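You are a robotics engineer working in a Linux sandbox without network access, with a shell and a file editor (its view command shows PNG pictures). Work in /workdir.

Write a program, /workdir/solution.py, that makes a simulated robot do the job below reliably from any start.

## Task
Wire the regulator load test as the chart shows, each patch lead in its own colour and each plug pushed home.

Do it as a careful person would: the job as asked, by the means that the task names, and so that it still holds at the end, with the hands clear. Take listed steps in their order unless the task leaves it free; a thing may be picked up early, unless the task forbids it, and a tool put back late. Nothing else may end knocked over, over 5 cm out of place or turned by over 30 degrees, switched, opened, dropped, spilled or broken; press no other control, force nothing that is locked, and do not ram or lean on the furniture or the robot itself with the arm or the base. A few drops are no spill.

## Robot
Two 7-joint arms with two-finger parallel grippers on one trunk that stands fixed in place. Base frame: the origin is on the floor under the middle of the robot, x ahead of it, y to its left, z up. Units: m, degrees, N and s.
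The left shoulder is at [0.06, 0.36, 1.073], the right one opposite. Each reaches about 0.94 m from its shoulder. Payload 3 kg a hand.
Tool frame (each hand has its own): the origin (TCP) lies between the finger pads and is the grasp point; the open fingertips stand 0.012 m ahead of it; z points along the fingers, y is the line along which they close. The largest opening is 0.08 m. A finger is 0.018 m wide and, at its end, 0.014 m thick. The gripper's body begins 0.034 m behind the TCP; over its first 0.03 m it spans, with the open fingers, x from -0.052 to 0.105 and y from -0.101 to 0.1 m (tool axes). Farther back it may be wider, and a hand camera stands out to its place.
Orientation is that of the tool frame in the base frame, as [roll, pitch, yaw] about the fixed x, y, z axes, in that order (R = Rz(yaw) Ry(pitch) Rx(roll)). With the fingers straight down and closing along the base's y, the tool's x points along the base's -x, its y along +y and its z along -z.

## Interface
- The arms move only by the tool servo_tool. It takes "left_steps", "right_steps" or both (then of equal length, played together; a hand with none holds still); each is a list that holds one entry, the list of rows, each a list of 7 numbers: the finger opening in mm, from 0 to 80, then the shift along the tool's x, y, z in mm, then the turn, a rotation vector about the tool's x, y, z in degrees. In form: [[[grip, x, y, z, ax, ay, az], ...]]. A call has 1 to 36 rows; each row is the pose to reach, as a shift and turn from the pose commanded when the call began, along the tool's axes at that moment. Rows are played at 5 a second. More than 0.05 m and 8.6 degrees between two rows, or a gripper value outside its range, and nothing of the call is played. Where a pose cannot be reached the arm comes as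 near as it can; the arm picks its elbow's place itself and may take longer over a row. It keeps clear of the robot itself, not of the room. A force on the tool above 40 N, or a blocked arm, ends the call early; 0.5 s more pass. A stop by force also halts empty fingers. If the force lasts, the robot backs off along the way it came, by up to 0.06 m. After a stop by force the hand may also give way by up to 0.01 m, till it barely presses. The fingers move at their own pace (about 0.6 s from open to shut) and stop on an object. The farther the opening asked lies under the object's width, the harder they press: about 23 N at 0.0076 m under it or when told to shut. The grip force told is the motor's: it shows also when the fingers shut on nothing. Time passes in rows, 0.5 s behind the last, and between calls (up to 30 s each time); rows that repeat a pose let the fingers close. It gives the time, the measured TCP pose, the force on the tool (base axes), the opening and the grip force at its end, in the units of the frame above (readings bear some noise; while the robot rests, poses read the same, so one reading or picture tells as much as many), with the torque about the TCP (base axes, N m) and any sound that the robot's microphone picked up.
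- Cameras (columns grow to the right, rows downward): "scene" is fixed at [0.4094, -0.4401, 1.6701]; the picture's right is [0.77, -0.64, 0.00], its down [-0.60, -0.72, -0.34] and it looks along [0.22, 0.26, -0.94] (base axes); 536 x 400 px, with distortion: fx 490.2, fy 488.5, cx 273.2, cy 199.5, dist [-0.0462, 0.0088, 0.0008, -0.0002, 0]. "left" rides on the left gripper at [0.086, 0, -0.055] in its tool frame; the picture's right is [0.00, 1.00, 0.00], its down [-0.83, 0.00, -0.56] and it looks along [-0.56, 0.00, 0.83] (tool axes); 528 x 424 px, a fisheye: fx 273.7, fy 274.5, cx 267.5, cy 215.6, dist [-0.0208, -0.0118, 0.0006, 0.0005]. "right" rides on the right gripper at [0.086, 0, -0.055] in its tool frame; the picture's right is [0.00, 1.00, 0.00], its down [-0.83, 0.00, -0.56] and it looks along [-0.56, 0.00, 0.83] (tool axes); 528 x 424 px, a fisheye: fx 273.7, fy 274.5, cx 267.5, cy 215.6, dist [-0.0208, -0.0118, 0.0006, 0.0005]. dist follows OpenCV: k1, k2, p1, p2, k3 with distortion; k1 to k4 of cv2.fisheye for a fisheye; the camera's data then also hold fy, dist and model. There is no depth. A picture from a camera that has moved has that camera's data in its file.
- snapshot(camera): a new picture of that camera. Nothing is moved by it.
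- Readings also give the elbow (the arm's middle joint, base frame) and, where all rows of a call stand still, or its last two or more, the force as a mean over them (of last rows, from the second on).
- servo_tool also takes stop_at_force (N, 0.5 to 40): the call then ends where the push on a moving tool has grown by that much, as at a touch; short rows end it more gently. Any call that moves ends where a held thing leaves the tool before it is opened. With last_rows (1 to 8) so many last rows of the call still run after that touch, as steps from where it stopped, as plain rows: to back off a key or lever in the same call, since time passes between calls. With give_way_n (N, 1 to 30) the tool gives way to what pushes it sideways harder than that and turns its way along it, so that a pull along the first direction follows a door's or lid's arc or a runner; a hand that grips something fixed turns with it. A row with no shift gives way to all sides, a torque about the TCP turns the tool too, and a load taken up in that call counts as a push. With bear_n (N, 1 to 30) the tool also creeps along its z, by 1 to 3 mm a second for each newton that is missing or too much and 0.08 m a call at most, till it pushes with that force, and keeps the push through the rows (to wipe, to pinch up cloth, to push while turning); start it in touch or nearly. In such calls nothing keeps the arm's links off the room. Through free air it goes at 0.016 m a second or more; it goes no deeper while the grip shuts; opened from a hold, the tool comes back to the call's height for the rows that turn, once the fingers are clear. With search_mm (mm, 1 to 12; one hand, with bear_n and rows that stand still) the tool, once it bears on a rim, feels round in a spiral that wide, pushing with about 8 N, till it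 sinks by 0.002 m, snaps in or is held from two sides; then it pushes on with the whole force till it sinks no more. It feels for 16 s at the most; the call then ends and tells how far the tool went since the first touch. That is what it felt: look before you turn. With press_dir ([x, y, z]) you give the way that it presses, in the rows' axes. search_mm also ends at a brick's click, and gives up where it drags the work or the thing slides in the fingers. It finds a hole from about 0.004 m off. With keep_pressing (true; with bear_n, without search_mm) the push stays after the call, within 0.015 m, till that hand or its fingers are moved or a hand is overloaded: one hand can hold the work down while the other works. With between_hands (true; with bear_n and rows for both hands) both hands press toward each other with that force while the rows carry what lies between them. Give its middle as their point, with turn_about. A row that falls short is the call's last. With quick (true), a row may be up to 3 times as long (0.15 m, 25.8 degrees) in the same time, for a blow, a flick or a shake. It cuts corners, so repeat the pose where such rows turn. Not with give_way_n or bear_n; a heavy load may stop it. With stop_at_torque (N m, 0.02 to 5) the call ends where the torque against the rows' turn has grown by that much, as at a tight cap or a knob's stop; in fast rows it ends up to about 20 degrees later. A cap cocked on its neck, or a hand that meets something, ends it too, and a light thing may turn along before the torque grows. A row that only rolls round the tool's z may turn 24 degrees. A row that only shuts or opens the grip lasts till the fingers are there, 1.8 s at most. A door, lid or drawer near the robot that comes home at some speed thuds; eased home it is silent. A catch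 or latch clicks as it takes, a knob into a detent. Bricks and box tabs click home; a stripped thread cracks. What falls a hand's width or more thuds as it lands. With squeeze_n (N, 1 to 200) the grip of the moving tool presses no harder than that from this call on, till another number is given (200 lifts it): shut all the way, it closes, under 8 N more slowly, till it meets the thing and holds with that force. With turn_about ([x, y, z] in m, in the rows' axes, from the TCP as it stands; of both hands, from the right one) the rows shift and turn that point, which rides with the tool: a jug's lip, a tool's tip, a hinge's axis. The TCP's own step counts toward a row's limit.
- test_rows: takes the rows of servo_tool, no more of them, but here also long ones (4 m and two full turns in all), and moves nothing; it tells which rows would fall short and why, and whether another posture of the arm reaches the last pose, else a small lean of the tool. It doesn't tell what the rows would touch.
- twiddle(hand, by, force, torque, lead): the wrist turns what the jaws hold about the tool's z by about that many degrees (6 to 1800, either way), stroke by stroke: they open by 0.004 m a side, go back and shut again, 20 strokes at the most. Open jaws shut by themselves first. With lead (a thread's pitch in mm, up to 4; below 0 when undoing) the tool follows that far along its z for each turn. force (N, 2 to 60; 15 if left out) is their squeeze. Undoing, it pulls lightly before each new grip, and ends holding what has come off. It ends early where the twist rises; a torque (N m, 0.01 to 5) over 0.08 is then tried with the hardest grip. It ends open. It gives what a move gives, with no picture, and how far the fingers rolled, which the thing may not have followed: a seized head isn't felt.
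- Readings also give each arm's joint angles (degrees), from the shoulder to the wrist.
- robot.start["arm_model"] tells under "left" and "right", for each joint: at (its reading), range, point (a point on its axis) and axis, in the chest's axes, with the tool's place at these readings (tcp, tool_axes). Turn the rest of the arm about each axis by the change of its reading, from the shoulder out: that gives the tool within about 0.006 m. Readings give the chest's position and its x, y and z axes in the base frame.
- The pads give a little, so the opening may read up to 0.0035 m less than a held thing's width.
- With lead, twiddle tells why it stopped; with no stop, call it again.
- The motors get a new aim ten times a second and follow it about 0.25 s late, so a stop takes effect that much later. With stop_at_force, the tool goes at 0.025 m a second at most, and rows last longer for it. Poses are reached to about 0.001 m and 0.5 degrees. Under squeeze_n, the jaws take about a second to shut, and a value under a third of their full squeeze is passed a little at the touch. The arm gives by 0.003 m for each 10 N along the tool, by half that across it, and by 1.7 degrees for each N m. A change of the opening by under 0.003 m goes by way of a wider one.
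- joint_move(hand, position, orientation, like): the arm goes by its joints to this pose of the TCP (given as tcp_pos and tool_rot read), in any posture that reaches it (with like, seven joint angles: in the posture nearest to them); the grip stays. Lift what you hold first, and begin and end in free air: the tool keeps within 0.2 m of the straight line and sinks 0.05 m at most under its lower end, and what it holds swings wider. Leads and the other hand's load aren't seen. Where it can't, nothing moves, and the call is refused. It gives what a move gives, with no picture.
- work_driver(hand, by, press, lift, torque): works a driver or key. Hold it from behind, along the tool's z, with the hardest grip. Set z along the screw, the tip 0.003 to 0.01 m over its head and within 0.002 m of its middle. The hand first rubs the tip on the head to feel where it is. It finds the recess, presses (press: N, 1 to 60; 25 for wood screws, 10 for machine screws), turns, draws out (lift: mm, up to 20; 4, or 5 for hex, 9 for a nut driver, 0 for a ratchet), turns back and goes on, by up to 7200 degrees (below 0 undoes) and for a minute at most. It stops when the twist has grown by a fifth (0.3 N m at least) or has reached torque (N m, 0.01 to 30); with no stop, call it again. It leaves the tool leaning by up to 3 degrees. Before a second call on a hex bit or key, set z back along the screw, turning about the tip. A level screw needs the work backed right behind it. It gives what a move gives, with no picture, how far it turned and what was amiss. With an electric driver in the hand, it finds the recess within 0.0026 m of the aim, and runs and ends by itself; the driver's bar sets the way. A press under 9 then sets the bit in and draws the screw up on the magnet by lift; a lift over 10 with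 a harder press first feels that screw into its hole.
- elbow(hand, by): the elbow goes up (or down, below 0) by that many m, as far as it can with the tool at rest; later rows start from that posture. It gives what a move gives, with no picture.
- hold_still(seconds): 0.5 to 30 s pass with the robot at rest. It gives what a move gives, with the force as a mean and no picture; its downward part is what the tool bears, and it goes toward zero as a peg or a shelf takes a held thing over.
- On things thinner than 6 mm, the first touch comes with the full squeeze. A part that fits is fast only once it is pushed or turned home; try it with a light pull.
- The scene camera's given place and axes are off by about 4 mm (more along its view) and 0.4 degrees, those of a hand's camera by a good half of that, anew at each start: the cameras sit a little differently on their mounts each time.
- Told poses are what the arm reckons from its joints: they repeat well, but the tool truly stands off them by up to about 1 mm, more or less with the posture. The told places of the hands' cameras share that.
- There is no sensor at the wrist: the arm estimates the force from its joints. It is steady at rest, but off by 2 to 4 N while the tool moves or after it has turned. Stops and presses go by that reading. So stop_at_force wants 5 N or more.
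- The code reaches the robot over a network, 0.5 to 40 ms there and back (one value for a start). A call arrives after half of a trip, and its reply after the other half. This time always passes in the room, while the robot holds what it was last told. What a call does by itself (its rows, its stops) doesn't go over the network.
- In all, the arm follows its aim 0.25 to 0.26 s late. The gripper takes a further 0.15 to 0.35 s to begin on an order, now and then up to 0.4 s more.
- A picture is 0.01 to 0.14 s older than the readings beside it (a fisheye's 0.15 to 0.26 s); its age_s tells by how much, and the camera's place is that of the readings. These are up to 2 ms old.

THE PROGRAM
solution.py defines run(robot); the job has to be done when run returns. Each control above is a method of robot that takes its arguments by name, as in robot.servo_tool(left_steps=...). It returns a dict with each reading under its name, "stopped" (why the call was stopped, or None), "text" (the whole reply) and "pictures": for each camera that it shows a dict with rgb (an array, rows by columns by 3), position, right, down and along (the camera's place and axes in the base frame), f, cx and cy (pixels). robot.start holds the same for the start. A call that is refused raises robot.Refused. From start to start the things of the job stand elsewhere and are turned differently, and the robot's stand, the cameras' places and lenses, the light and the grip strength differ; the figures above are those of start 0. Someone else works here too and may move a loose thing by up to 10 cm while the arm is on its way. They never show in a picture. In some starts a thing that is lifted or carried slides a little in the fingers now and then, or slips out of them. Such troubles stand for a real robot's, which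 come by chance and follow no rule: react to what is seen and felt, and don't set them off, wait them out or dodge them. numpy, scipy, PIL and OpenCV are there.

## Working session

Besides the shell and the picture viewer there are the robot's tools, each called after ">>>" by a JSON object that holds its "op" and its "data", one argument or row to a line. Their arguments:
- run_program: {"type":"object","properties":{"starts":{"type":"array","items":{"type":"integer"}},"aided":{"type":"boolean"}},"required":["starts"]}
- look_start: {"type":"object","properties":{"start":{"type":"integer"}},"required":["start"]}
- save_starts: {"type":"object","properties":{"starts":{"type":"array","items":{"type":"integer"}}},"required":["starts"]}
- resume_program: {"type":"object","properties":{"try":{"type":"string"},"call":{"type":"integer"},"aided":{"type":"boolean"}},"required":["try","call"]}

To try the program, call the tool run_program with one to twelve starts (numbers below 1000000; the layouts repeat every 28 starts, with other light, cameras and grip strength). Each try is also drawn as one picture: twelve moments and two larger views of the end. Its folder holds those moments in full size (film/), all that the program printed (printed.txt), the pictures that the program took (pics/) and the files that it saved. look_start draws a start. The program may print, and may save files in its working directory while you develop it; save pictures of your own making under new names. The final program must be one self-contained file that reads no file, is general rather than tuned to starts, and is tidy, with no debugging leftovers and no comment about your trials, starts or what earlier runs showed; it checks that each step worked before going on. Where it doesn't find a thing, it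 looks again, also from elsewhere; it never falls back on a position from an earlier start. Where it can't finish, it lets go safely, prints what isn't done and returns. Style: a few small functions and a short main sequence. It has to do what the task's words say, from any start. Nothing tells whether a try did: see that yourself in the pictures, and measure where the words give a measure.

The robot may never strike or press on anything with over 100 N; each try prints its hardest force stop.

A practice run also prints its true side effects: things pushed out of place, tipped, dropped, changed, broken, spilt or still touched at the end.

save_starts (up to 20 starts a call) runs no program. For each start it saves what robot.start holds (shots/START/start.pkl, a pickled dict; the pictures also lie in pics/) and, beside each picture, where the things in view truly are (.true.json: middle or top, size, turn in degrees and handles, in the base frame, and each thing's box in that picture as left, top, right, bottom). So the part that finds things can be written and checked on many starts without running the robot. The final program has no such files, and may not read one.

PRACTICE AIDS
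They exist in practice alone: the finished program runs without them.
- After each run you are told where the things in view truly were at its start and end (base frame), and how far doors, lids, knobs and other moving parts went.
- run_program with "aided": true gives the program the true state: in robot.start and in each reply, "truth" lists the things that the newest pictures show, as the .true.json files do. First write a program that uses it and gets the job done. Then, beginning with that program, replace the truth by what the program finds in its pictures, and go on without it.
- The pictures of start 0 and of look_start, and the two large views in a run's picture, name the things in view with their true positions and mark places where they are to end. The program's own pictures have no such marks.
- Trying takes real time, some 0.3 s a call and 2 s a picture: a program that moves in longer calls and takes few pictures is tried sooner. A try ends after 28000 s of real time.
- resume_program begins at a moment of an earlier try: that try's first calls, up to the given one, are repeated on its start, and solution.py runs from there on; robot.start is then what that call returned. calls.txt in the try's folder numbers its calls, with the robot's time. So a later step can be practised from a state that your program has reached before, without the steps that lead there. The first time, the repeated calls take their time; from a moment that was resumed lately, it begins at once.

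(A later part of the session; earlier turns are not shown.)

```bash
cd /workdir && sed -n 420,860p main.py
```

```text
        """Heights that the hand has to stay over: rig, seated plugs, chart and wall, with margins."""
        heights = self.solid + np.where(self.solid > TABLE, 0.003, -0.001)
        heights[(np.abs(self.x - 0.042) < 0.015) & (np.abs(self.y + 0.05) < 0.047)] = PANEL + 0.02
        for name in self.plugged:
            heights[np.hypot(self.x, self.y - SOCKETS[name]) < 0.007] = PANEL + 0.044
        heights = np.where(self.x > 0.08, PANEL + 2 * (self.x - 0.08), heights)
        heights[self.y < WALL + 0.004] = 2
        return cv2.dilate(heights, disc(0.008))

    def may_catch(self, sweep):
        """Whether a hand on this way could hook a lead that is plugged in at both ends and draw it taut."""
        spans = [sum(np.linalg.norm(sweep - self.socket(name) - 0.04 * UP, axis=-1) for name in ends)
                 for ends in CHART.values() if self.plugged.issuperset(ends)]
        return any(np.any((least < LEAD) & (span > np.maximum(least + 0.015, 0.18)))
                   for span, least in zip(spans, map(np.minimum.accumulate, spans)))

    def headroom(self, pos, height):
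        """That height for the hand, or over the rig one that clears the seated plugs."""
        return 0.88 if self.local(pos)[0] > -0.015 else height

    def near_wall(self, sweep):
        """By how much the hand is too near the wall for a quick move, at each stage of its way."""
        return np.maximum(WALL + 0.025 - self.local(sweep)[..., 1].min(-1), 0)

    def note_clutter(self, views):
        """Maps the plugs and leads on the table, as far as the views show it."""
        for colour, heights in self.clutter.items():
            least = np.fmin.reduce([patches(view, colour, self.plane) for view in views])
            mask = ((least > 0.5) & (self.solid == TABLE)).astype(np.uint8)
            thick = cv2.morphologyEx(mask, cv2.MORPH_OPEN, disc(0.009))
            seen = np.isfinite(least)
            heights[seen] = (mask * (TABLE + 0.004) + thick * 0.008)[seen]

    def clear_strip(self, colour, name):
        """The y beside that socket, if possible toward the lead's other one, where the fewest other leads lie."""
        others = sum(heights > 0 for lead, heights in self.clutter.items() if lead != colour)
        lying_at = self.y[(others > 0) & (np.abs(self.x + 0.13) < 0.08)]
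        between = np.mean([SOCKETS[end] for end in CHART[colour]])
        strips = SOCKETS[name] + np.outer([-1, 1], np.arange(0.05, 0.11, 0.01)).ravel()
        return min(strips[np.abs(strips) < 0.21],
                   key=lambda y: np.exp(-((lying_at - y) / 0.03) ** 2).sum() + 500 * abs(y - between))

    def clutter_round(self, colour, plug):
        """The clutter without that plug and the start of its lead."""
        offset = (self.plane - plug.tip)[..., :2]
        back = np.clip(-offset @ unit(plug.axis[:2]), 0, LENGTH)[..., None]
        away = np.linalg.norm(offset + back * unit(plug.axis[:2]), axis=-1)
        return np.max([heights * (away > (0.011 if name in (colour, "black") else 0))
                       for name, heights in self.clutter.items()], 0)


def rig_pattern(yaw, cell):
    """The red, yellow, green and blue of the rig's top and front, seen from above."""
    points = lattice(np.arange(-34, 35) * cell, np.arange(-85, 86) * cell, 0.0)[:, :, 0] @ turn("z", yaw)
    x, y = points[..., 0], points[..., 1]
    rings = sum(np.hypot(x, y - SOCKETS[name]) < 0.008 for name in RED_SOCKETS)
    boxes = [(np.abs(x - 0.014) < 0.056) & (np.abs(y - mid) < half)
             for mid, half in ((0.19, 0.045), (-0.05, 0.08), (0.09, 0.045))]
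    pattern = np.dstack([20 * rings] + boxes).astype(np.float32)
    return pattern - pattern.mean((0, 1))


def spot_rig(views, cell=0.003):
    """The bench, to a few mm, from the colours of the instruments."""
    plane = lattice(np.arange(0.4, 1.05, cell), np.arange(-0.8, 0.4, cell), PANEL)[:, :, 0]
    seen = sum(np.nan_to_num(view.sample(np.dstack([view.colour[name] for name in ("red", "yellow", "green", "blue")]), plane))
               for view in views)
    matches = {yaw: cv2.matchTemplate(seen, rig_pattern(yaw, cell), cv2.TM_CCORR) for yaw in range(-12, 13)}
    yaw = max(matches, key=lambda key: matches[key].max())
    row, col = np.unravel_index(matches[yaw].argmax(), matches[yaw].shape)
    return Bench(*plane[row + 34, col + 85, :2], yaw)


def spot_ring(view, near):
    """The pixel at the middle of the red socket near that point, or None."""
    steps = np.arange(-100, 101) * 0.00025
    plane = lattice(steps, steps, 0.0)[:, :, 0]
    radius = np.linalg.norm(plane[56:-56, 56:-56], axis=-1)
    ring = cv2.GaussianBlur(((radius > 0.0033) & (radius < 0.0082)).astype(np.float32), (0, 0), 2)
    red = view.sample(view.colour["red"], near + plane)
    if np.isnan(red).any() or red.max() < 0.3:
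        return None
    fits = cv2.matchTemplate(red, ring - ring.mean(), cv2.TM_CCORR)
    row, col = np.unravel_index(fits.argmax(), fits.shape)
    if fits.max() > 1 and np.corrcoef(red[row:row + 89, col:col + 89].ravel(), ring.ravel())[0, 1] > 0.85:
        return np.array(view.project(near + plane[row + 44, col + 44]))
    return None


def calibrate(views, rough):
    """The bench and the camera's mount that fit the red sockets in all views, or None."""
    marks = [(view, name, spot_ring(view, rough.socket(name))) for view in views for name in RED_SOCKETS]
    marks = [mark for mark in marks if mark[2] is not None]
    if len(marks) < 10:
        return None

    def misfit(p):
        for view in views:
            view.remount(p[4:] / 1000)
        origin, rot = rough.origin + p[:3] / 1000, turn("z", rough.yaw + p[3] / 5)
        errors = [view.project(origin + rot @ [0, SOCKETS[name], PANEL]) - pixel for view, name, pixel in marks]
        return np.r_[np.ravel(errors) / 0.6, p[2] / 0.4, p[4:7] / 1.5, p[7:] / 4]

    fit = least_squares(lambda p: misfit(p - 100), np.full(10, 100.0), loss="soft_l1", diff_step=1e-3)
    p = fit.x - 100
    print("calib", len(marks), p.round(1).tolist(), np.sqrt(np.mean(fit.fun ** 2)).round(2), rough.origin[:2] + p[:2] / 1000)  # DEV
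    x, y = rough.origin[:2] + p[:2] / 1000
    return Bench(x, y, rough.yaw + p[3] / 5), p[4:] / 1000


# ---------------------------------------------------------------- the hand

class Blocked(Exception):
    """The hand didn't get to where it was sent."""


class Arm:
    """The arm's kinematics, for choosing postures that keep it off the wall on its right."""

    REST = np.array([20, 30, 0, 120, -8, 30, 0])
    PULL = np.array([0, 0, 0.01, 0, 0.015, 0, 0.001])

    def __init__(self, model, chest):
        self.at, self.range, self.axes = (np.array(model[name]) for name in ("at", "range", "axis"))
        self.points, self.tcp = np.add(model["point"], chest), np.add(model["tcp"], chest)
        self.tool, self.wall = np.transpose(model["tool_axes"]), -np.inf

    def chain(self, angles):
        """The tool's pose and the joints' places."""
        rot, shift, joints = np.eye(3), np.zeros(3), []
        turns = Rotation.from_rotvec(unit(self.axes) * (angles - self.at)[:, None], degrees=True)
        for point, step in zip(self.points, turns.as_matrix()):
            joints.append(shift + rot @ point)
            rot = rot @ step
            shift = joints[-1] - rot @ point
        return shift + rot @ self.tcp, rot @ self.tool, np.array(joints)

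    def posture(self, pos, rot):
        """The joint angles for a pose, with the elbow up and the wrist unflipped, or None."""
        def misfit(angles):
            tcp, axes, joints = self.chain(angles)
            near_wall = np.maximum(self.wall + np.array([0.17, 0.125]) - joints[[3, 5], 1], 0)
            return np.r_[1000 * (tcp - pos), 200 * (axes - rot).ravel(), 30 * near_wall,
                         self.PULL * (angles - self.REST)]

        fit = least_squares(misfit, self.REST, bounds=(self.range + [1, -1]).T, max_nfev=40)
        return fit.x if np.abs(fit.fun).max() < 1 else None


class Hand:
    """One arm: its latest readings, straight moves and its camera."""

    def __init__(self, robot, side):
        self.robot, self.side, self.grip, self.mount, self.heard = robot, side, 80, np.zeros(6), ""
        self.arm = Arm(robot.start["arm_model"][side], robot.start["chest position"])
        self.shortfall, self.tare, self.held = np.zeros(3), np.zeros(3), None
        self.read(robot.start)

    def read(self, reply):
        self.pos = np.array(reply[self.side + "_tcp_pos"])
        self.rot = turn("xyz", reply[self.side + "_tool_rot"])
        self.gap, self.angles = reply[self.side + "_finger_gap"], np.array(reply[self.side + "_joint angles"])
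        self.force = np.array(reply[self.side + "_contact_force"])
        self.heard += " " + str(reply.get("heard", ""))
        return reply["stopped"]

    def row(self, pos, rot):
        """The shift (mm) and turn (degrees) from here to a pose."""
        return np.r_[(pos - self.pos) @ self.rot * 1000, Rotation.from_matrix(self.rot.T @ rot).as_rotvec(degrees=True)]

    def steps(self, rows):
        return {self.side + "_steps": [[[float(self.grip), *map(float, row)] for row in rows]]}

    def play(self, rows, **options):
        return self.read(self.robot.servo_tool(**self.steps(rows), **options))

    def move(self, pos, rot=None, grip=None, step=40, **options):
        """Goes straight to a pose by `step` mm a row; tells why it stopped early, if it did."""
        self.grip = self.grip if grip is None else grip
        rows = self.row(self.pos - self.shortfall, self.rot), self.row(pos - self.shortfall, self.rot if rot is None else rot)
        span = rows[1] - rows[0]
        count = min(int(max(np.linalg.norm(span[:3]) / step, np.linalg.norm(span[3:]) / np.clip(step, 4, 8))) + 1, 36)
        stopped = self.play(np.linspace(*rows, count + 1)[1:], **options)
        held_back = not stopped and 0.002 < np.linalg.norm(pos - self.pos) < 0.012
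        self.shortfall = (pos - self.pos) * held_back    # the next rows count from the aim, not from the tool
        return stopped

    def nudge(self, shift):
        """Shifts the arm's aim by some mm, keeping the push that it has built up."""
        goal = self.pos + self.shortfall + shift / 1000
        stopped = self.play([np.r_[shift @ self.rot, 0, 0, 0]])
        self.shortfall = (goal - self.pos) * (not stopped)

    def feel(self, pos, rot=None):
        """Goes slowly to a pose and stops at a light push or pull; tells whether it got there."""
        return not self.move(pos, rot, step=4.5, stop_at_force=10)

    def travel(self, pos, rot):
        """Goes to a pose by the joints, in legs short enough to keep near the straight line."""
        goal = self.arm.posture(pos, rot)
        if goal is None:
            raise Blocked
        bulge = np.linalg.norm(self.arm.chain((self.angles + goal) / 2)[0] - (self.pos + pos) / 2)
        legs = np.linspace(np.r_[self.pos, self.angles], np.r_[pos, goal], int(np.sqrt(bulge / 0.01)) + 2)
        for leg, axes in [(leg, self.arm.chain(leg[3:])[1]) for leg in legs[1:-1]] + [(legs[-1], rot)]:
            angles = Rotation.from_matrix(axes).as_euler("xyz", degrees=True)
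            try:
                stopped = self.read(self.robot.joint_move(hand=self.side, position=leg[:3].tolist(),
                                                          orientation=angles.tolist(), like=leg[3:].tolist()))
                self.shortfall = np.zeros(3)
            except self.robot.Refused:
                stopped = not self.feel(leg[:3], axes)
            if stopped:
                raise Blocked

    def mend_posture(self):
        """Brings the elbow and wrist back if they have swung aside, lest the arm go on to the wall."""
        goal = self.arm.posture(self.pos, self.rot)
        if goal is not None and np.abs(self.arm.chain(goal)[2] - self.arm.chain(self.angles)[2]).max() > 0.025:
            self.travel(self.pos, self.rot)

    def stages(self, pos, rot, count):
        """So many poses on the straight way from here to a pose."""
        rows = np.linspace(0, self.row(pos, rot), count)
        return list(zip(self.pos + rows[:, :3] @ self.rot.T / 1000,
                        self.rot @ Rotation.from_rotvec(rows[:, 3:], degrees=True).as_matrix()))

    def sweep(self, pos, rot):
        """Points that the hand passes on its way to a pose."""
        return np.array([at + hand_points(40) @ axes.T for at, axes in self.stages(pos, rot, 9)])

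    def set_grip(self, grip):
        if grip != self.grip:
            self.grip = grip
            self.play(np.zeros((2, 6)))

    def let_go(self):
        self.held = None
        self.set_grip(20)

    def squeeze(self, force):
        self.play(np.zeros((3, 6)), squeeze_n=force)

    def press(self, force, search):
        """Bears down, feeling round for a hole."""
        self.play(np.zeros((2, 6)), bear_n=force, search_mm=search, press_dir=(-UP @ self.rot).tolist())

    def reaches(self, pos, rot):
        return self.arm.posture(pos, rot) is not None

    def rise(self, height):
        if self.pos[2] < height - 0.005:
            self.feel(np.r_[self.pos[:2], height])

    def holds(self):
        return 0.009 < self.gap < 0.0135

    def depth(self):
        """How far the held plug's tip is under the sockets' rims."""
        return PANEL - (self.pos + self.rot @ self.held.tip)[2]

    def look(self, masked=True):
        """A view, once the arm has come to rest."""
        self.read(self.robot.hold_still(seconds=0.6))
        view = View(self.robot.snapshot(camera=self.side)["pictures"][self.side], self.mount)
        for part in parts_in_view(self.gap * 1000) if masked else []:
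            view.hide(self.pos + part @ self.rot.T)
        return view


def go_straight(hand, bench, pos, rot):
    """Goes to a pose by the joints in free air, by feel near the wall and where a lead may catch."""
    for goal in (pos, np.r_[pos[:2], max(pos[2], hand.pos[2])]):
        sweep = hand.sweep(goal, rot)
        if not (bench.may_catch(sweep) or bench.near_wall(sweep).max() > 0.005) and hand.reaches(goal, rot):
            hand.travel(goal, rot)
            if goal is pos:
                return
    if not hand.reaches(pos, rot):
        raise Blocked
    for stage in hand.stages(pos, rot, int(np.linalg.norm(hand.row(pos, rot)[3:]) / 17) + 2)[1:]:
        if not hand.feel(*stage):
            raise Blocked
        hand.mend_posture()


def go(hand, bench, pos, rot):
    """Goes to a pose, stepping away from the wall for a turn that would swing the hand into it."""
    lack, left = bench.near_wall(hand.sweep(pos, rot)), bench.rot[:, 1]
    if lack.max() > max(lack[0], lack[-1]) + 0.002:
        go_straight(hand, bench, hand.pos + lack[:6].max() * left, hand.rot)
        go_straight(hand, bench, pos + lack[3:].max() * left, rot)
    go_straight(hand, bench, pos, rot)


def station(hand, bench, x, y, z, tilt, yaw=0):
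    """This pose of the bench's frame, or the nearest toward the middle that the arm reaches."""
    pos, rot = bench.world([x, max(y, WALL + 0.135), z]), attitude(bench.yaw + yaw, tilt)
    nearer = np.linspace(pos, [0.5, bench.origin[1], z], 25)
    return next((p for p in nearer if in_reach(p, rot) and hand.reaches(p, rot)), pos), rot


def get_clear(hand, bench):
    """Draws the hand out from among the leads; one that catches is tipped off on another way out."""
    hand.rise(bench.headroom(hand.pos, 0.84))
    y = bench.local(hand.pos)[1]
    if not bench.may_catch(hand.sweep(*station(hand, bench, -0.14, y, 0.92, -10))):
        return
    low, high = [(-0.08, y, 0.83, 10), (-0.16, y, 0.83, 30)], [(-0.04, y, 0.86, -30), (-0.04, y, 0.93, -30)]
    for way in ([], low, high, [(-0.06, y + 0.05, 0.85, 0, 40)], [(-0.06, y - 0.05, 0.85, 0, -40)]):
        try:
            for pose in way + [(-0.14, y, 0.92, -10)]:
                start = hand.pos
                go(hand, bench, *station(hand, bench, *pose))
            return
        except Blocked:
            print("  CAUGHT", np.round(pose, 2).tolist())  # DEV
            hand.look()  # DEV
            hand.move(hand.pos + np.clip(start - hand.pos, -0.01, 0.01), step=4)
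    hand.let_go()
    if hand.move(*station(hand, bench, -0.14, y, 0.95, 0), step=4, stop_at_force=25):
        raise Blocked


def look_from(hand, bench, x, y, z, tilt=5, yaw=0):
    """A view with the open hand at this pose of the bench's frame."""
    go(hand, bench, *station(hand, bench, x, y, z, tilt, yaw))
    hand.set_grip(80)
    return hand.look()


def survey(robot, hand):
    """Finds the rig and calibrates the hand's camera on it; gives the bench, or None."""
    views = [View(picture) for picture in robot.start["pictures"].values()]
    for y in (-0.2, -0.4, 0.0):
        rough = spot_rig(views)
        hand.arm.wall = rough.origin[1] + WALL
        views = [look_from(hand, rough, -0.15, side, 0.95) for side in (-0.2, 0, 0.2)]
        rough = spot_rig(views)
        views += [look_from(hand, rough, *pose) for pose in (
            (-0.05, 0.13, 0.89, -35), (-0.06, 0.06, 0.89, 0, -35), (-0.06, -0.1, 0.89, 0, 35), (-0.05, -0.1, 0.89, -35))]
        fit = calibrate(views, rough)
        if fit:
            bench, hand.mount = fit
            hand.arm.wall = bench.origin[1] + WALL
            bench.note_clutter(views[:3])
            for colour in CHART:
                for plug in find_plugs(views[:3], colour, bench)[:1]:
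                    bench.last_seen[colour] = middle(plug)
            return bench
        hand.travel(np.array([0.55, y, 1.08]), attitude(0, 0))
        views = [hand.look(), View(robot.snapshot(camera="scene")["pictures"]["scene"])]
    return None


def seek(hand, bench, colour):
    """Yields sightings of a lead's loose plugs: near its last place first, then all over the bench."""
    first = np.clip(bench.local(bench.last_seen[colour])[1], -0.18, 0.25)
    for x, y, z in ((-0.13, first, 0.94), (-0.15, -0.17, 0.97), (-0.15, 0.2, 0.97), (-0.2, 0, 0.97)):
        sides = sorted((y - 0.06, y + 0.06), key=lambda side: abs(side - bench.local(hand.pos)[1]))
        views = [look_from(hand, bench, x, side, z) for side in sides]
        bench.note_clutter(views)
        yield find_plugs(views, colour, bench)
        above = [look_from(hand, bench, back, y + side, 0.96, 15, 90) for back, side in ((0.03, 0.13), (0, 0.06))]
        yield find_plugs(above, colour, bench)
        yield find_plugs(views + above, colour, bench, anywhere=True)
    bench.passed_over[colour].clear()


# ---------------------------------------------------------------- taking a plug

def in_tool(plug, pos, rot):
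    """A plug in the tool frame, once the fingers have shut on it at this pose."""
    axis = unit(plug.axis @ rot * [1, 0, 1])
    return Plug((middle(plug) - pos) @ rot * [1, 0, 1] + MIDDLE * axis, axis)


def hold(angle, ahead, out):
    """A plug in the tool frame at this lean, its middle ahead of the TCP and out toward the fingertips."""
    axis = turn("y", angle)[:, 2]
    return Plug((MIDDLE + ahead) * axis + out * np.sign(angle) * np.cross(axis, [0, 1, 0]), axis)


def grasp_place(plug, rot, ahead=0.0, deeper=0.0):
    """The TCP's place for taking a plug with the very fingertips, so that the hand can lean over it."""
    angle = lean(Plug(None, plug.axis @ rot))
    held = hold(angle, ahead + np.interp(abs(angle), (LEAN, 140), (0.005, -0.007)),
                np.interp(abs(angle), (LEAN, 70, 90, 110), (0.0086, 0.0115, 0.0105, 0.0115)) - deeper)
    pos = middle(plug) - rot @ middle(held)
    pos[..., 2] = np.maximum(pos[..., 2], TABLE + finger_drop(rot))
    return pos


def crowding(bench, clutter, points):
    """How deep, in mm summed over the points, the hand reaches into plugs and leads."""
    return 1000 * np.maximum(bench.lookup(clutter, points) - points[..., 2], 0).sum(-1)


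def grasps(bench, colour, plug):
    """The ways to take a plug that keep the hand off the rig, best first."""
    obstacles, clutter, free = bench.obstacles(), bench.clutter_round(colour, plug), []
    for yaw, tilt in product(wrap(yaw_pitch(plug.axis)[0] + np.arange(0, 360, 15)), range(-40, 91 - LEAN, 10)):
        rot = attitude(yaw, tilt)
        angle, skew = lean(Plug(None, plug.axis @ rot)), np.arcsin(min(abs(plug.axis @ rot[:, 1]), 1))
        if not (-110 < yaw < 170 and LEAN - 8 < abs(angle) < 125 and skew < 1.06):
            continue
        cost = 3 * skew + abs(abs(angle) - LEAN) / 50 + 3 * (angle < 0) + skew * abs(abs(angle) - 90) / 15
        for ahead, play in product((0, -0.005, 0.005), (10, 6)):
            pos, gap = grasp_place(plug, rot, ahead, 0.005 * min(skew, 0.5)), 12 / np.cos(skew) + 18 * np.tan(skew) + play
            points = pos + np.vstack([hand_points(round(gap)), hand_points(14)]) @ rot.T
            if in_reach(pos, rot) and np.all(points[:, 2] > bench.lookup(obstacles, points)):
                crowded = 3.5 * np.tanh(crowding(bench, clutter, points) / 50)
                free.append(Grasp(cost + 150 * abs(ahead) + (10 - play) / 20 + crowded, pos, rot, gap))
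    return sorted(free, key=lambda grasp: grasp.cost)


def alike(grasp, other):
    return np.linalg.norm(grasp.pos - other.pos) < 0.015 and np.trace(grasp.rot.T @ other.rot) > 2.85


def best_grasp(hand, bench, colour, plug, planned=None):
    """The best grasp in reach, favouring the planned one and shunning those that were tried in vain."""
    def cost(grasp):
        return grasp.cost + sum((-0.7 if other is planned else 1) * alike(grasp, other) for other in bench.tried)

    options = sorted(grasps(bench, colour, plug), key=cost)
    return next((grasp._replace(cost=cost(grasp)) for grasp in options[:4] + options[4::3]
                 if all(hand.reaches(grasp.pos + height * UP, grasp.rot) for height in (-0.005, 0.085))), None)


def look_closely(hand, bench, colour, plug, grasp):
    """Measures a plug from beside and from over its grasp; None if it is no longer there."""
    aside = grasp.rot[:, 1] * np.sign(grasp.rot[:, 1] @ (bench.world([-0.3, -0.1, TABLE]) - grasp.pos))
    over = grasp.pos + 0.085 * UP
    beside = [over + shift * way for way in (aside, bench.rot[:, 1]) for shift in (0.1, 0.07, 0.04)]
    beside = [pos for pos in beside if not bench.near_wall(pos + hand_points(4) @ grasp.rot.T)]
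    hand.set_grip(4)
    go(hand, bench, next((pos for pos in beside if hand.reaches(pos, grasp.rot)), over), grasp.rot)
    views = [hand.look()]
    go(hand, bench, grasp.pos + 0.07 * UP, grasp.rot)
    if hand.move(grasp.pos + 0.025 * UP, grasp.rot, grip=45, step=5, stop_at_force=10):
```

```bash
cd /workdir && sed -n 860,1290p main.py
```

```text
    if hand.move(grasp.pos + 0.025 * UP, grasp.rot, grip=45, step=5, stop_at_force=10):
        raise Blocked
    views.append(hand.look())
    guess, (score, plug) = plug, fit_plug(views, colour, plug)
    print("  close", colour, round(score, 2), middle(plug).round(4), yaw_pitch(plug.axis).round(1))  # DEV
    if score + bench.credit(colour, middle(plug)) < 0.44:
        bench.passed_over[colour].append(guess)
        return None
    yaw, pitch = yaw_pitch(plug.axis)
    if abs(pitch) < 4 and middle(plug)[2] < TABLE + RADIUS + 0.0015:
        sight = middle(plug) - views[1].pos
        plug = lying(np.r_[views[1].pos + sight * (TABLE + RADIUS - views[1].pos[2]) / sight[2], yaw, 0])
    return plug


def close_on(hand, plug, grasp):
    """Lowers the fingers round a plug and shuts them, once more and lower if they miss it."""
    if hand.move(grasp.pos + 0.016 * UP, grasp.rot, grip=grasp.gap, step=4, stop_at_force=12):
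        return False
    for pos in (grasp.pos, grasp.pos - 0.004 * UP):
        touch = pos[2] - finger_drop(grasp.rot) < TABLE + 0.001
        stopped = hand.move(pos - 0.004 * touch * UP, grasp.rot, step=3, stop_at_force=8)
        if stopped and hand.pos[2] > pos[2] + 0.001:
            hand.move(pos, grasp.rot, step=1, stop_at_force=14)
        if hand.pos[2] > grasp.pos[2] + 0.004:
            hand.nudge(-1.5 * UP)
            hand.set_grip(min(grasp.gap + 30, 80))    # a finger that rests on another plug draws it aside
            break
        hand.set_grip(0)
        if hand.holds():
            error = hand.pos[2] - finger_drop(hand.rot) - TABLE
            hand.held = in_tool(plug, hand.pos - error * UP * bool(touch and stopped and error < 0.001), hand.rot)
            return True
        hand.set_grip(grasp.gap)
        if touch:
            break
    return False


def pick(hand, bench, colour, plug, grasp):
    """Takes a plug; tells whether it is now held ready for plugging in."""
    for _ in range(2):
        print("  grasp cost %.2f" % grasp.cost, grasp.pos.round(4), "gap", round(grasp.gap), "lean", round(lean(in_tool(plug, grasp.pos, grasp.rot))), "tilt", round(np.degrees(np.arcsin(grasp.rot[2, 0]))))  # DEV
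        bench.tried.append(planned := grasp)
        hand.rise(grasp.pos[2] + 0.085)
        plug = look_closely(hand, bench, colour, plug, planned)
        grasp = plug and best_grasp(hand, bench, colour, plug, planned)
        if grasp is None:
            return False
        if alike(grasp, planned):
            break
    else:
        hand.rise(grasp.pos[2] + 0.07)
        go(hand, bench, grasp.pos + 0.07 * UP, grasp.rot)
    print("  grasp cost %.2f" % grasp.cost, grasp.pos.round(4), "gap", round(grasp.gap), "lean", round(lean(in_tool(plug, grasp.pos, grasp.rot))), "tilt", round(np.degrees(np.arcsin(grasp.rot[2, 0]))))  # DEV
    if not close_on(hand, plug, grasp):
        return False
    bench.tried.pop()
    square = plug.axis[2] == 0 and abs(lean(hand.held) - LEAN) < 2 and abs(plug.axis @ hand.rot[:, 1]) < 0.1
    return square or lean_over(hand, bench, colour, plug)


def rake(hand, bench, plug):
    """Draws a plug away from the rig's foot by its pin, with the edge of the shut fingers."""
    def edge_at(x, past, height, tilt=-31):
        rot = attitude(bench.yaw, tilt)
        return bench.world([x, y + past * plug.axis @ bench.rot[:, 1], TABLE + height]) - rot @ [0.009, 0, 0.012], rot

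    y = max(bench.local(plug.tip)[1], WALL + 0.125)
    print("  rake")  # DEV
    go(hand, bench, *station(hand, bench, -0.13, y, 0.92, -10))
    hand.set_grip(4)
    go(hand, bench, *edge_at(-0.09, 0.004, 0.06, -20))
    for stop in ((-0.037, 0.004, 0.025), (-0.0365, 0.004, 0.0035), (-0.05, -0.002, 0.0045), (-0.1, -0.02, 0.006, -20)):
        hand.move(*edge_at(*stop), step=2.5, stop_at_force=10)


def clear_places(bench, colour, plug):
    """Places on the table where the hand can lean over a plug, best first."""
    anchors = [bench.socket(name) for name in bench.filled(colour)]
    obstacles, own = cv2.dilate(bench.obstacles(), disc(0.01)), bench.clutter[colour]
    own[own < TABLE + 0.01] = 0
    clutter = cv2.dilate(bench.clutter_round(colour, plug), disc(0.012))
    spots = bench.world(lattice(np.arange(FRONT_EDGE + 0.05, -0.1, 0.012), np.arange(-0.25, 0.3, 0.012),
                                TABLE + RADIUS).reshape(-1, 3))
    bearing, places = np.degrees(np.arctan2(*(spots - SHOULDER).T[1::-1])), []
    for yaw in bench.yaw + np.array([0, -15, 15, -30, 30, -45, 45]):
        axis, rot = direction(yaw, 0), attitude(yaw, 90 - LEAN)
        pos = grasp_place(Plug(spots + MIDDLE * axis, axis), rot)
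        points = pos[:, None] + hand_points(14) @ rot.T
        bed = spots[:, None] + np.arange(-0.04, 0.03, 0.002)[:, None] * axis - RADIUS * UP
        cost = (np.log1p(crowding(bench, clutter, points) + crowding(bench, clutter, bed)) / 50
                + np.linalg.norm(spots - middle(plug), axis=1) / 2 + np.abs(yaw - bearing) / 1000)
        fits = in_reach(pos, rot) & np.all(points[..., 2] > bench.lookup(obstacles, points), 1)
        for anchor in anchors:
            lead = (spots - 0.025 * axis - anchor)[:, :2]
            fits &= np.linalg.norm(lead, axis=1) < 0.19
            cost += 0.1 * (1 - unit(lead) @ axis[:2])
        places += [(c, Plug(spot + MIDDLE * axis, axis)) for c, spot in zip(cost[fits], spots[fits])]
    return [place for _, place in sorted(places, key=lambda item: item[0])]


def laying_pose(held, place):
    """The pose that lays the held plug on a place, as flat as the hand can."""
    yaw, angle = yaw_pitch(place.axis)[0], lean(held)
    if angle < -20:
        rot = attitude(min(yaw + 180, 170), np.clip(-90 - angle, -25, 90 - LEAN))
    else:
        rot = attitude(yaw, np.clip(90 - angle, -25, 90 - LEAN))
    plug = Plug(rot @ held.tip, rot @ held.axis)
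    pos = middle(place) - middle(plug)
    pos[2] = TABLE + 0.0005 + max(-lowest(plug), finger_drop(rot))
    return pos, rot


def set_on_table(hand, bench, colour, origin):
    """Brings the held plug down on a clear place near its origin."""
    hand.rise(bench.headroom(hand.pos, min(hand.pos[2] + 0.04, 0.87)))
    poses = [laying_pose(hand.held, place) for place in clear_places(bench, colour, origin)[:200:8] + [origin]]
    pos, rot = next(((pos, rot) for pos, rot in poses if hand.reaches(pos - 0.005 * UP, rot)), poses[-1])
    print("  lay", pos.round(3), Rotation.from_matrix(rot).as_euler("xyz", degrees=True).round())  # DEV
    over = np.r_[pos[:2], max(hand.pos[2], pos[2] + 0.03)]
    go(hand, bench, over, hand.rot if hand.reaches(over, hand.rot) else rot)
    go(hand, bench, pos + 0.025 * UP, rot)
    hand.feel(pos, rot)


def lean_over(hand, bench, colour, origin):
    """Holds the plug lightly on the table while the hand leans over its lead; tells whether it could.

    A plug that is held the wrong way round is only laid there.
    """
    set_on_table(hand, bench, colour, origin)
    held = hand.held
    if lean(held) < 0 or not hand.holds():
        hand.let_go()
        return False
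    yaw = yaw_pitch(hand.rot @ held.axis)[0]
    rot = attitude(yaw, 90 - LEAN)
    spot = (hand.pos + hand.rot @ middle(held))[:2]
    pos = grasp_place(lying(np.r_[spot, TABLE + RADIUS, yaw, 0]), rot)
    hand.squeeze(3)
    hand.move(pos, rot, step=1)
    hand.move(pos - 0.004 * UP, rot, step=2, stop_at_force=8)
    hand.squeeze(200)
    needed = np.interp(lean(held), (LEAN, 70, 90, 120), (0.0086, 0.0117, 0.012, 0.015))
    raised = max(needed - held.tip @ np.cross(held.axis, [0, 1, 0]), 0) + max(hand.pos[2] - pos[2] - 0.001, 0)
    plug = lying(np.r_[spot, TABLE + RADIUS + raised, yaw, -np.degrees(np.arctan(raised / 0.014))])
    hand.held = in_tool(plug, hand.pos, hand.rot)
    return hand.holds()


# ---------------------------------------------------------------- plugging in

def over_socket(bench, name, held, height, before=0.0):
    """The pose that holds the plug upright, its tip this far over and before a socket."""
    rot = attitude(bench.yaw, -min(lean(held), LEAN + 1))
    return bench.socket(name) + bench.rot @ [-before, 0, height] - rot @ held.tip, rot


def well_held(hand, colour):
    """Checks the plug's place in the fingers by a picture; tells whether it can be plugged in so."""
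    score, held = fit_held(hand.look(masked=False), colour, hand)
    if score > 0.33:
        hand.held = held
    return score > 0.33 and abs(lean(held) - LEAN) < 20 and held.tip @ held.axis > 0.026


def aim(hand, bench, name, before=0.0):
    """Brings the pin close over the panel, this far before the socket."""
    if hand.depth() > -0.002:
        hand.move(hand.pos + (hand.depth() + 0.004) * UP, step=5)
    for height in (0.005, 0.003):
        hand.move(*over_socket(bench, name, hand.held, height, before), step=5)


def peck(hand):
    """Lowers the pin gently; tells how deep it got."""
    hand.tare = hand.force
    hand.move(hand.pos + (hand.depth() - 0.008) * UP, step=2, stop_at_force=7)
    return hand.depth()


def find_hole(hand, bench, name):
    """Pecks along the line on which a plug can swing in the fingers, and feels round where it dips."""
    depths = {}
    for before in np.array([0, -1, 1, -2, 2, -3, -4, 3, -5, -6]) * 0.0022:
        if before:
            aim(hand, bench, name, before)
        depths[before] = peck(hand)
        deepest = max(depths, key=depths.get)
        on_panel = [depth for depth in depths.values() if depth > depths[deepest] - 0.0025]
        if depths[deepest] > min(0.0025, min(on_panel) + 0.0009):
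            break
    else:
        deepest = -0.002
    print("  pecks", [round(float(d) * 1000, 1) for d in depths.values()])  # DEV
    if deepest != before:
        aim(hand, bench, name, deepest)
        peck(hand)
    if hand.depth() < 0.005:
        hand.press(6, 4)
        print("  searched", round(hand.depth() * 1000, 1))  # DEV
    return 0.0022 < hand.depth() < 0.0135 or "snap" in hand.heard


def straighten(hand, bench, name):
    """Stands a plug upright whose tip is in the socket, letting it swing in a light grip."""
    held, axis = hand.held, -UP @ hand.rot
    upright = Plug(held.tip + (held.tip - PINCH) @ held.axis * (axis - held.axis), axis)
    shift = (bench.socket(name) - hand.pos - hand.rot @ upright.tip) @ bench.rot[:, 0]
    if abs(shift) > 0.003:
        print("  straighten", round(shift * 1000, 1))  # DEV
        hand.held = upright
        hand.squeeze(5)
        hand.move(hand.pos + shift * bench.rot[:, 0] - max(0.006 - hand.depth(), 0) * UP, step=0.5)
        hand.squeeze(200)


def push(hand):
    """Pushes the plug to its socket's bottom, yielding sideways lest it jam; tells whether it is home."""
    for _ in range(16):
        *side, down = hand.force - hand.tare
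        if hand.depth() > PIN + 0.005 or down > (16 if "snap" in hand.heard else 21) and np.hypot(*side) < 2.5:
            break
        hand.nudge(np.r_[np.clip(side, -8, 8) * 0.13, -np.clip((25 - down) / 5, 0, 2.5)])
    print("  pushed", _, round(hand.depth() * 1000, 1), (hand.force - hand.tare).round(1), hand.heard.split())  # DEV
    home = "snap" in hand.heard and hand.depth() > PIN - 0.0017
    hand.nudge(-1000 * hand.shortfall)
    return home


def full_hold():
    return hold(LEAN - 8, 0.005, 0.002)


def face(hand, bench, name):
    """Brings the hand close before the plug in a socket."""
    pos, rot = over_socket(bench, name, full_hold(), -PIN)
    hand.let_go()
    go(hand, bench, *station(hand, bench, -0.13, SOCKETS[name], 0.88, -15))
    hand.travel(pos - 0.05 * rot[:, 2], rot)


def regrip(hand, bench, name, sunk):
    """Takes a full hold of a plug that stands this deep in its socket; tells whether it is there."""
    hand.let_go()
    for _ in range(2):
        hand.feel(*over_socket(bench, name, full_hold(), -sunk))
    hand.tare, hand.held = hand.force, full_hold()
    hand.set_grip(0)
    if not hand.holds():
        hand.set_grip(20)
    return hand.holds()


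def leave(hand):
    """Lets go of a plug in its socket and backs off along the fingers, where no lead can hook them."""
    hand.let_go()
    hand.feel(hand.pos - 0.05 * hand.rot[:, 2])


def gauge(hand, bench, colour, name):
    """Sees from close by how far a plug stands out of its socket, and notes whether that is too far."""
    out = seating([hand.look()], colour, bench.socket(name))
    bench.proud[name] = out > PROUD
    return out


def brush(hand, bench, name, stroke):
    """Shoves a lead off the socket with the plug, and stays low so that it can't spring back under it."""
    pos, rot = over_socket(bench, name, hand.held, 0.0005)
    for point in [(*stroke[0], 17)] + [(*point, 0) for point in stroke] + [(0, 0, 1)]:
        hand.feel(pos + bench.rot @ point / 1000, rot)


def insert(hand, bench, name):
    """Puts the held plug into the socket under it; tells whether it was heard to snap in."""
    hand.heard = ""
    if find_hole(hand, bench, name):
        straighten(hand, bench, name)
        if not push(hand) and regrip(hand, bench, name, min(hand.depth(), 0.012)):
            push(hand)
    return "snap" in hand.heard


def draw(hand):
    hand.move(hand.pos + (hand.depth() + 0.018) * UP, step=3)


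def seat(hand, bench, colour, name):
    """Inserts the held plug till it is seen to be home; if it won't go in, it stays in the hand."""
    for retries in range(5):
        if not (hand.holds() and well_held(hand, colour)):
            return
        if retries:
            brush(hand, bench, name, STROKES[(retries - 1) % len(STROKES)])
        else:
            aim(hand, bench, name)
        if insert(hand, bench, name):
            leave(hand)
            out = gauge(hand, bench, colour, name)
            if not (bench.proud[name] and retries < 4 and regrip(hand, bench, name, PIN - out)):
                bench.plugged.add(name)
                return
        draw(hand)


def carry(hand, bench, colour, strip):
    """Lifts the held plug. A free lead is drawn clear of the others and let down on that strip of the table."""
    hand.rise(0.82)
    x, y, _ = np.clip(bench.local(hand.pos), [-0.2, -0.25, 0], [-0.12, 0.25, 0])
    free = len(bench.vacant(colour)) == 2
    for stop in [(-0.24, y, 1.12), (-0.24, strip, 1.12), (-0.19, strip, 0.92)] if free else [(x, y, 0.85)]:
        if hand.holds():
            go(hand, bench, *station(hand, bench, *stop, 10))


def plug_in(hand, bench, colour, name):
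    """Carries the held plug to its socket, from the side where a free lead is to trail, and seats it."""
    strip, bench.last_seen[colour] = bench.clear_strip(colour, name), bench.socket(name)
    side = 0.05 * np.sign(strip - SOCKETS[name]) * (len(bench.vacant(colour)) - 1)
    carry(hand, bench, colour, strip)
    if hand.holds():
        go(hand, bench, *station(hand, bench, -0.13, SOCKETS[name] + side, 0.857, -15))
        hand.travel(*over_socket(bench, name, hand.held, 0.018))
        seat(hand, bench, colour, name)


def recheck(hand, bench, colour, name):
    """Looks closely at a socket; strikes off a plug that has come out, and reseats one that stands proud."""
    face(hand, bench, name)
    out = gauge(hand, bench, colour, name)
    if not out <= PROUD:
        bench.plugged.remove(name)
        if regrip(hand, bench, name, PIN - np.nan_to_num(out)):
            draw(hand)
            seat(hand, bench, colour, name)


# ---------------------------------------------------------------- the job

def socket_for(bench, colour, plug, plugs):
    """The left plug of a lead goes to its left socket, so that the lead isn't twisted."""
    vacant = bench.vacant(colour)
    left = np.cross(sum(p.axis for p in plugs), UP)
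    return vacant[0] if all(middle(plug) @ left >= middle(p) @ left for p in plugs) else vacant[-1]


def advance(hand, bench, colour):
    """Takes the loose plug of a lead that is easiest to take and plugs it in, or lays it better."""
    for plugs in seek(hand, bench, colour):
        options = [(plug, grasp, socket_for(bench, colour, plug, plugs))
                   for plug in plugs if (grasp := best_grasp(hand, bench, colour, plug))]
        print(colour, "ranked", [(bench.local(middle(p)).round(3).tolist(), yaw_pitch(p.axis).round().tolist()) for p in plugs])  # DEV
        if plugs and bench.at_foot(middle(plugs[0])) and all(grasp.cost > 3 for _, grasp, _ in options):
            return rake(hand, bench, plugs[0])
        if options:
            plug, grasp, name = min(options, key=lambda option: option[1].cost + 2 * abs(SOCKETS[option[2]]))
            bench.last_seen[colour] = middle(plug)
            return pick(hand, bench, colour, plug, grasp) and plug_in(hand, bench, colour, name)
    return start_over(hand, bench, colour)


def start_over(hand, bench, colour):
    """Moves a lead's one seated plug to its other socket, which lays the loose end elsewhere."""
    for name, other in zip(bench.filled(colour), bench.vacant(colour)):
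        face(hand, bench, name)
        bench.plugged.remove(name)
        if regrip(hand, bench, name, PIN):
            draw(hand)
            plug_in(hand, bench, colour, other)


def tidy_up(hand, bench, colour):
    """Leaves the hand clear of the leads and empty."""
    get_clear(hand, bench)
    if hand.held and 0.001 < hand.gap < 0.017:
        set_on_table(hand, bench, colour, lying(np.r_[hand.pos[:2], TABLE + RADIUS, bench.yaw, 0]))
    hand.let_go()
    get_clear(hand, bench)


def attempt(step, hand, bench, colour, *details):
    """Does a step as far as it goes, then tidies up."""
    with suppress(Blocked):
        step(hand, bench, colour, *details)
    with suppress(Blocked):
        tidy_up(hand, bench, colour)


def wire(hand, bench):
    """Works through the leads; one that keeps failing waits till the others have had their turn."""
    tries = Counter()
    while todo := [colour for colour in CHART if bench.vacant(colour) and tries[colour] < 12]:
        colour = min(todo, key=lambda lead: tries[lead] // 7)
        tries[colour] += 1
        before = len(bench.plugged)  # DEV
        attempt(start_over if tries[colour] == 6 else advance, hand, bench, colour)
        print("==", colour, sorted(bench.plugged), len(bench.plugged) > before)  # DEV


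def inspect(hand, bench):
    """Looks along the sockets, and closely at each plug that doesn't seem to be home."""
    views = [look_from(hand, bench, -0.15, y, 0.86, -25) for y in np.linspace(-0.2, 0.2, 5)]
    for colour, name in [(colour, name) for colour in CHART for name in CHART[colour] if name in bench.plugged]:
        if bench.proud[name] or not seating(views, colour, bench.socket(name)) <= PROUD + 0.0004:
            attempt(recheck, hand, bench, colour, name)


def run(robot):
    Hand(robot, "left").move(np.array([0.38, 0.5, 1.1]), attitude(0, 0))
    hand = Hand(robot, "right")
    bench = survey(robot, hand)
    if bench is None:
        print("Not done: the test rig wasn't found.")
        return
    for _ in range(3):
        wire(hand, bench)
        with suppress(Blocked):
            inspect(hand, bench)
            if not bench.undone():
                break
    with suppress(Blocked):
        go(hand, bench, *station(hand, bench, -0.2, 0, 0.95, -15))
    for colour, name in bench.undone():
        print(f"Not done: the {colour} lead isn't home in {name}.")
```

>>> {"op": "resume_program", "data": {
  "try": "042_start183",
  "call": 864,
  "aided": true
}}

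```text
start 183: the program ran to its end; ended at 1310 s after 2 calls; force stops 1, the hardest at 40 N; side effects: none; picture: runs/046_start183/film.png
truly, at the start (base frame, m): yellow patch lead middle [0.702, 0.048, 0.756]; yellow patch plug middle [0.623, 0.1, 0.756], turned -80.0 degrees; yellow patch plug middle [0.63, 0.057, 0.756], turned -80.0 degrees; green patch lead middle [0.69, -0.086, 0.753]; green patch plug middle [0.606, -0.054, 0.756], turned -95.0 degrees; green patch plug middle [0.602, -0.098, 0.756], turned -95.0 degrees; black patch lead middle [0.696, -0.191, 0.753]; black patch plug middle [0.614, -0.187, 0.756], turned -86.0 degrees; black patch plug middle [0.617, -0.231, 0.756], turned -86.0 degrees; red patch lead middle [0.7, -0.291, 0.761]; red patch plug middle [0.659, -0.264, 0.756], turned -96.0 degrees; red patch plug middle [0.654, -0.307, 0.756], turned -96.0 degrees; blue patch lead middle [0.678, -0.372, 0.753]; blue patch plug middle [0.587, -0.405, 0.756], turned -57.0 degrees; blue patch plug middle [0.611, -0.442, 0.756], turned -57.0 degrees; logic analyser middle [0.64, 0.23, 0.758], turned 7.0 degrees
truly, at the end (base frame, m): yellow patch lead middle [0.681, 0.044, 0.754]; yellow patch plug middle [0.619, 0.11, 0.756], turned -94.0 degrees; yellow patch plug middle [0.617, 0.078, 0.756], turned -98.0 degrees; green patch lead middle [0.726, -0.266, 0.794]; green patch plug middle [0.764, -0.291, 0.799], turned -89.0 degrees; green patch plug middle [0.587, -0.257, 0.756], turned 70.0 degrees; black patch lead middle [0.795, -0.143, 0.842]; black patch plug middle [0.764, -0.112, 0.799], turned -44.0 degrees; black patch plug middle [0.764, -0.211, 0.799], turned -88.0 degrees; red patch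 lead middle [0.765, 0.006, 0.837]; red patch plug middle [0.764, 0.03, 0.799], turned 91.0 degrees; red patch plug middle [0.764, -0.072, 0.802], turned -93.0 degrees; blue patch lead middle [0.773, -0.298, 0.794]; blue patch plug middle [0.764, -0.251, 0.799], turned -90.0 degrees; blue patch plug middle [0.651, -0.316, 0.756], turned -89.0 degrees; fuse pack middle [0.76, 0.225, 0.758], turned -4.0 degrees
truly, parts that move: brown kit box right front ear turns from 90 (shut) to 0 (open) degrees: -0 at the start, -0 to -0 on the way, -0 at the end; brown kit box right side turns from 90 (shut) to 0 (open) degrees: 0 at the start, 0 to 0 on the way, 0 at the end; brown kit box inner wall turns from 90 (shut) to 0 (open) degrees: 0 at the start, 0 to 0 on the way, 0 at the end; brown kit box wall top turns from 90 (shut) to 0 (open) degrees: -0 at the start, -0 to -0 on the way, -0 at the end; brown kit box left front ear turns from 90 (shut) to 0 (open) degrees: -0 at the start, -0 to -0 on the way, -0 at the end; brown kit box front wall turns from 90 (shut) to 0 (open) degrees: -0 at the start, -0 to -0 on the way, -0 at the end; brown kit box right back ear turns from 90 (shut) to 0 (open) degrees: 0 at the start, 0 to 0 on the way, 0 at the end
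SUM 42.183:115
SUM z [0.756, 0.756, 0.756, 0.756, 0.802] 10
SUM cpu 0 calls 2 pics 2 yel-
```

```bash
cd /workdir && cat runs/046_start183/printed.txt | tail -30; cat runs/046_start183/calls.txt | tail -5; cat mkx.py; tail -40 solution.py
```

```text
SUM 42.183:115
SUM z [0.756, 0.756, 0.756, 0.756, 0.802] 10
SUM cpu 0 calls 2 pics 2 yel-
862 1309.2 s joint_move
863 1310.4 s hold_still
864 1310.4 s snapshot
865 1310.5 s snapshot
866 1310.5 s snapshot
"""mkx.py expfile RUN:snap,RUN:snap... : builds an experiment(robot, hand, bench, info) for resume_program; prints the call numbers."""
import sys,numpy as np, main as M
from rl import Run
cases=[]
for a in sys.argv[2].split(','):
    run,k=a.split(':'); r=Run(run); k=int(k); l=r.log[k]; b=r.bench(); pl=set()
    for line in open(r.d+'/log.txt'):
        if ' snap %d\n'%k in line: break
        if line.startswith('=='): pl=set(eval(line[line.index('['):line.index(']')+1]))
    cases.append(dict(tag=a,pos=list(l['pos']),mount=r.meta['mount'].tolist(),bench=[float(x) for x in r.meta['bench'][:3]],plugged=sorted(pl),colour=l.get('colour'),held=[x.tolist() for x in l.get('held',[])]))
    print(r.d[5:],'call',l['n'])
s=open('main.py').read()+open('devtail.py').read()+open(sys.argv[1]).read()+f'''
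def _run(robot):
    hand = Hand(robot, "right")
    info = min({cases}, key=lambda c: np.linalg.norm(hand.pos - c["pos"]))
    hand.mount = np.array(info["mount"]); bench = Bench(*info["bench"]); hand.arm.wall = bench.origin[1] + WALL
    _META.update(mount=hand.mount, bench=info["bench"])
    bench.plugged = set(info["plugged"]); hand.grip = 0 if hand.holds() else round(hand.gap * 1000)
    info["name"] = min(SOCKETS, key=lambda n: np.linalg.norm(bench.socket(n) - hand.pos))
    if info["held"]: info["held"] = Plug(*map(np.array, info["held"]))
    print("SUM", info["tag"])
    experiment(robot, hand, bench, info)
'''
open('solution.py','w').write(s)
        _report(tag, colour, Plug(hand.pos + hand.rot @ h.tip, hand.rot @ h.axis))
    return out
class Blocked(Exception):
    def __init__(s): print("  BLOCKED", [f.name for f in traceback.extract_stack()[-5:-1]])
def look_closely(hand, bench, colour, plug, grasp):
    out = _look_closely(hand, bench, colour, plug, grasp)
    _LOG[-1].update(close=tuple(plug), colour=colour)
    _report("far", colour, plug)
    if out: _report("close", colour, out)
    return out
_META = {}
def survey(robot, hand):
    out = _survey(robot, hand)
    _META.update(mount=hand.mount, bench=(*out.origin[:2], out.yaw))
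    return out
def run(robot):
    global _P
    _P = _Proxy(robot); t0 = _time.process_time()
    try: _run(_P)
    except Exception: print("SUM crash", traceback.format_exc())
    _P.snapshot(camera="right")
    print("SUM z", sorted(t["centre"][2] for t in _P.truth if t["centre"][2] != 0.799), len(_P.truth))
    _P.snapshot(camera="scene")
    print("SUM cpu %.0f calls %d pics %d" % (_time.process_time() - t0, _P.n, len(_LOG)), " ".join(l.split()[1][:3] + ("+" if "True" in l else "-") for l in open("log.txt") if l.startswith("==")))
    pickle.dump((_META, _LOG), open("log.pkl", "wb"))
def experiment(robot, hand, bench, info):
    hand.held = info["held"]
    seat(hand, bench, info["colour"], info["name"])
    print("==", info["colour"], sorted(bench.plugged), info["name"] in bench.plugged)

def _run(robot):
    hand = Hand(robot, "right")
    info = min([{'tag': '44.183:8', 'pos': [0.7537, -0.0093, 0.8407], 'mount': [-0.0014556140405666581, -0.0015633715568978345, -9.485803148209016e-05, -0.006288975287078614, -0.005440857033899946, 0.0026401958616171016], 'bench': [0.7629219696031381, -0.1792911881132092, 0.05876807097300796], 'plugged': ['IN -', 'METER A', 'SUPPLY +', 'SUPPLY -'], 'colour': 'yellow', 'held': [[0.015085053897411417, -0.0, 0.03251077699377533], [0.6441175872412244, -0.0, 0.7649264891520908]]}, {'tag': '42.183:115', 'pos': [0.7621, -0.0093, 0.8407], 'mount': [-0.0014556140405666581, -0.0015633715568978345, -9.485803148209016e-05, -0.006288975287078614, -0.005440857033899946, 0.0026401958616171016], 'bench': [0.7629219696031381, -0.1792911881132092, 0.05876807097300796], 'plugged': ['IN -', 'LOAD +', 'LOAD -', 'METER A', 'OUT +', 'OUT -', 'SUPPLY +', 'SUPPLY -'], 'colour': 'yellow', 'held': [[0.021320473574659195, 0.0, 0.026398423781032486], [0.7826399396148236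, -0.0, 0.6224746781353482]]}], key=lambda c: np.linalg.norm(hand.pos - c["pos"]))
    hand.mount = np.array(info["mount"]); bench = Bench(*info["bench"]); hand.arm.wall = bench.origin[1] + WALL
    _META.update(mount=hand.mount, bench=info["bench"])
    bench.plugged = set(info["plugged"]); hand.grip = 0 if hand.holds() else round(hand.gap * 1000)
    info["name"] = min(SOCKETS, key=lambda n: np.linalg.norm(bench.socket(n) - hand.pos))
    if info["held"]: info["held"] = Plug(*map(np.array, info["held"]))
    print("SUM", info["tag"])
    experiment(robot, hand, bench, info)
```

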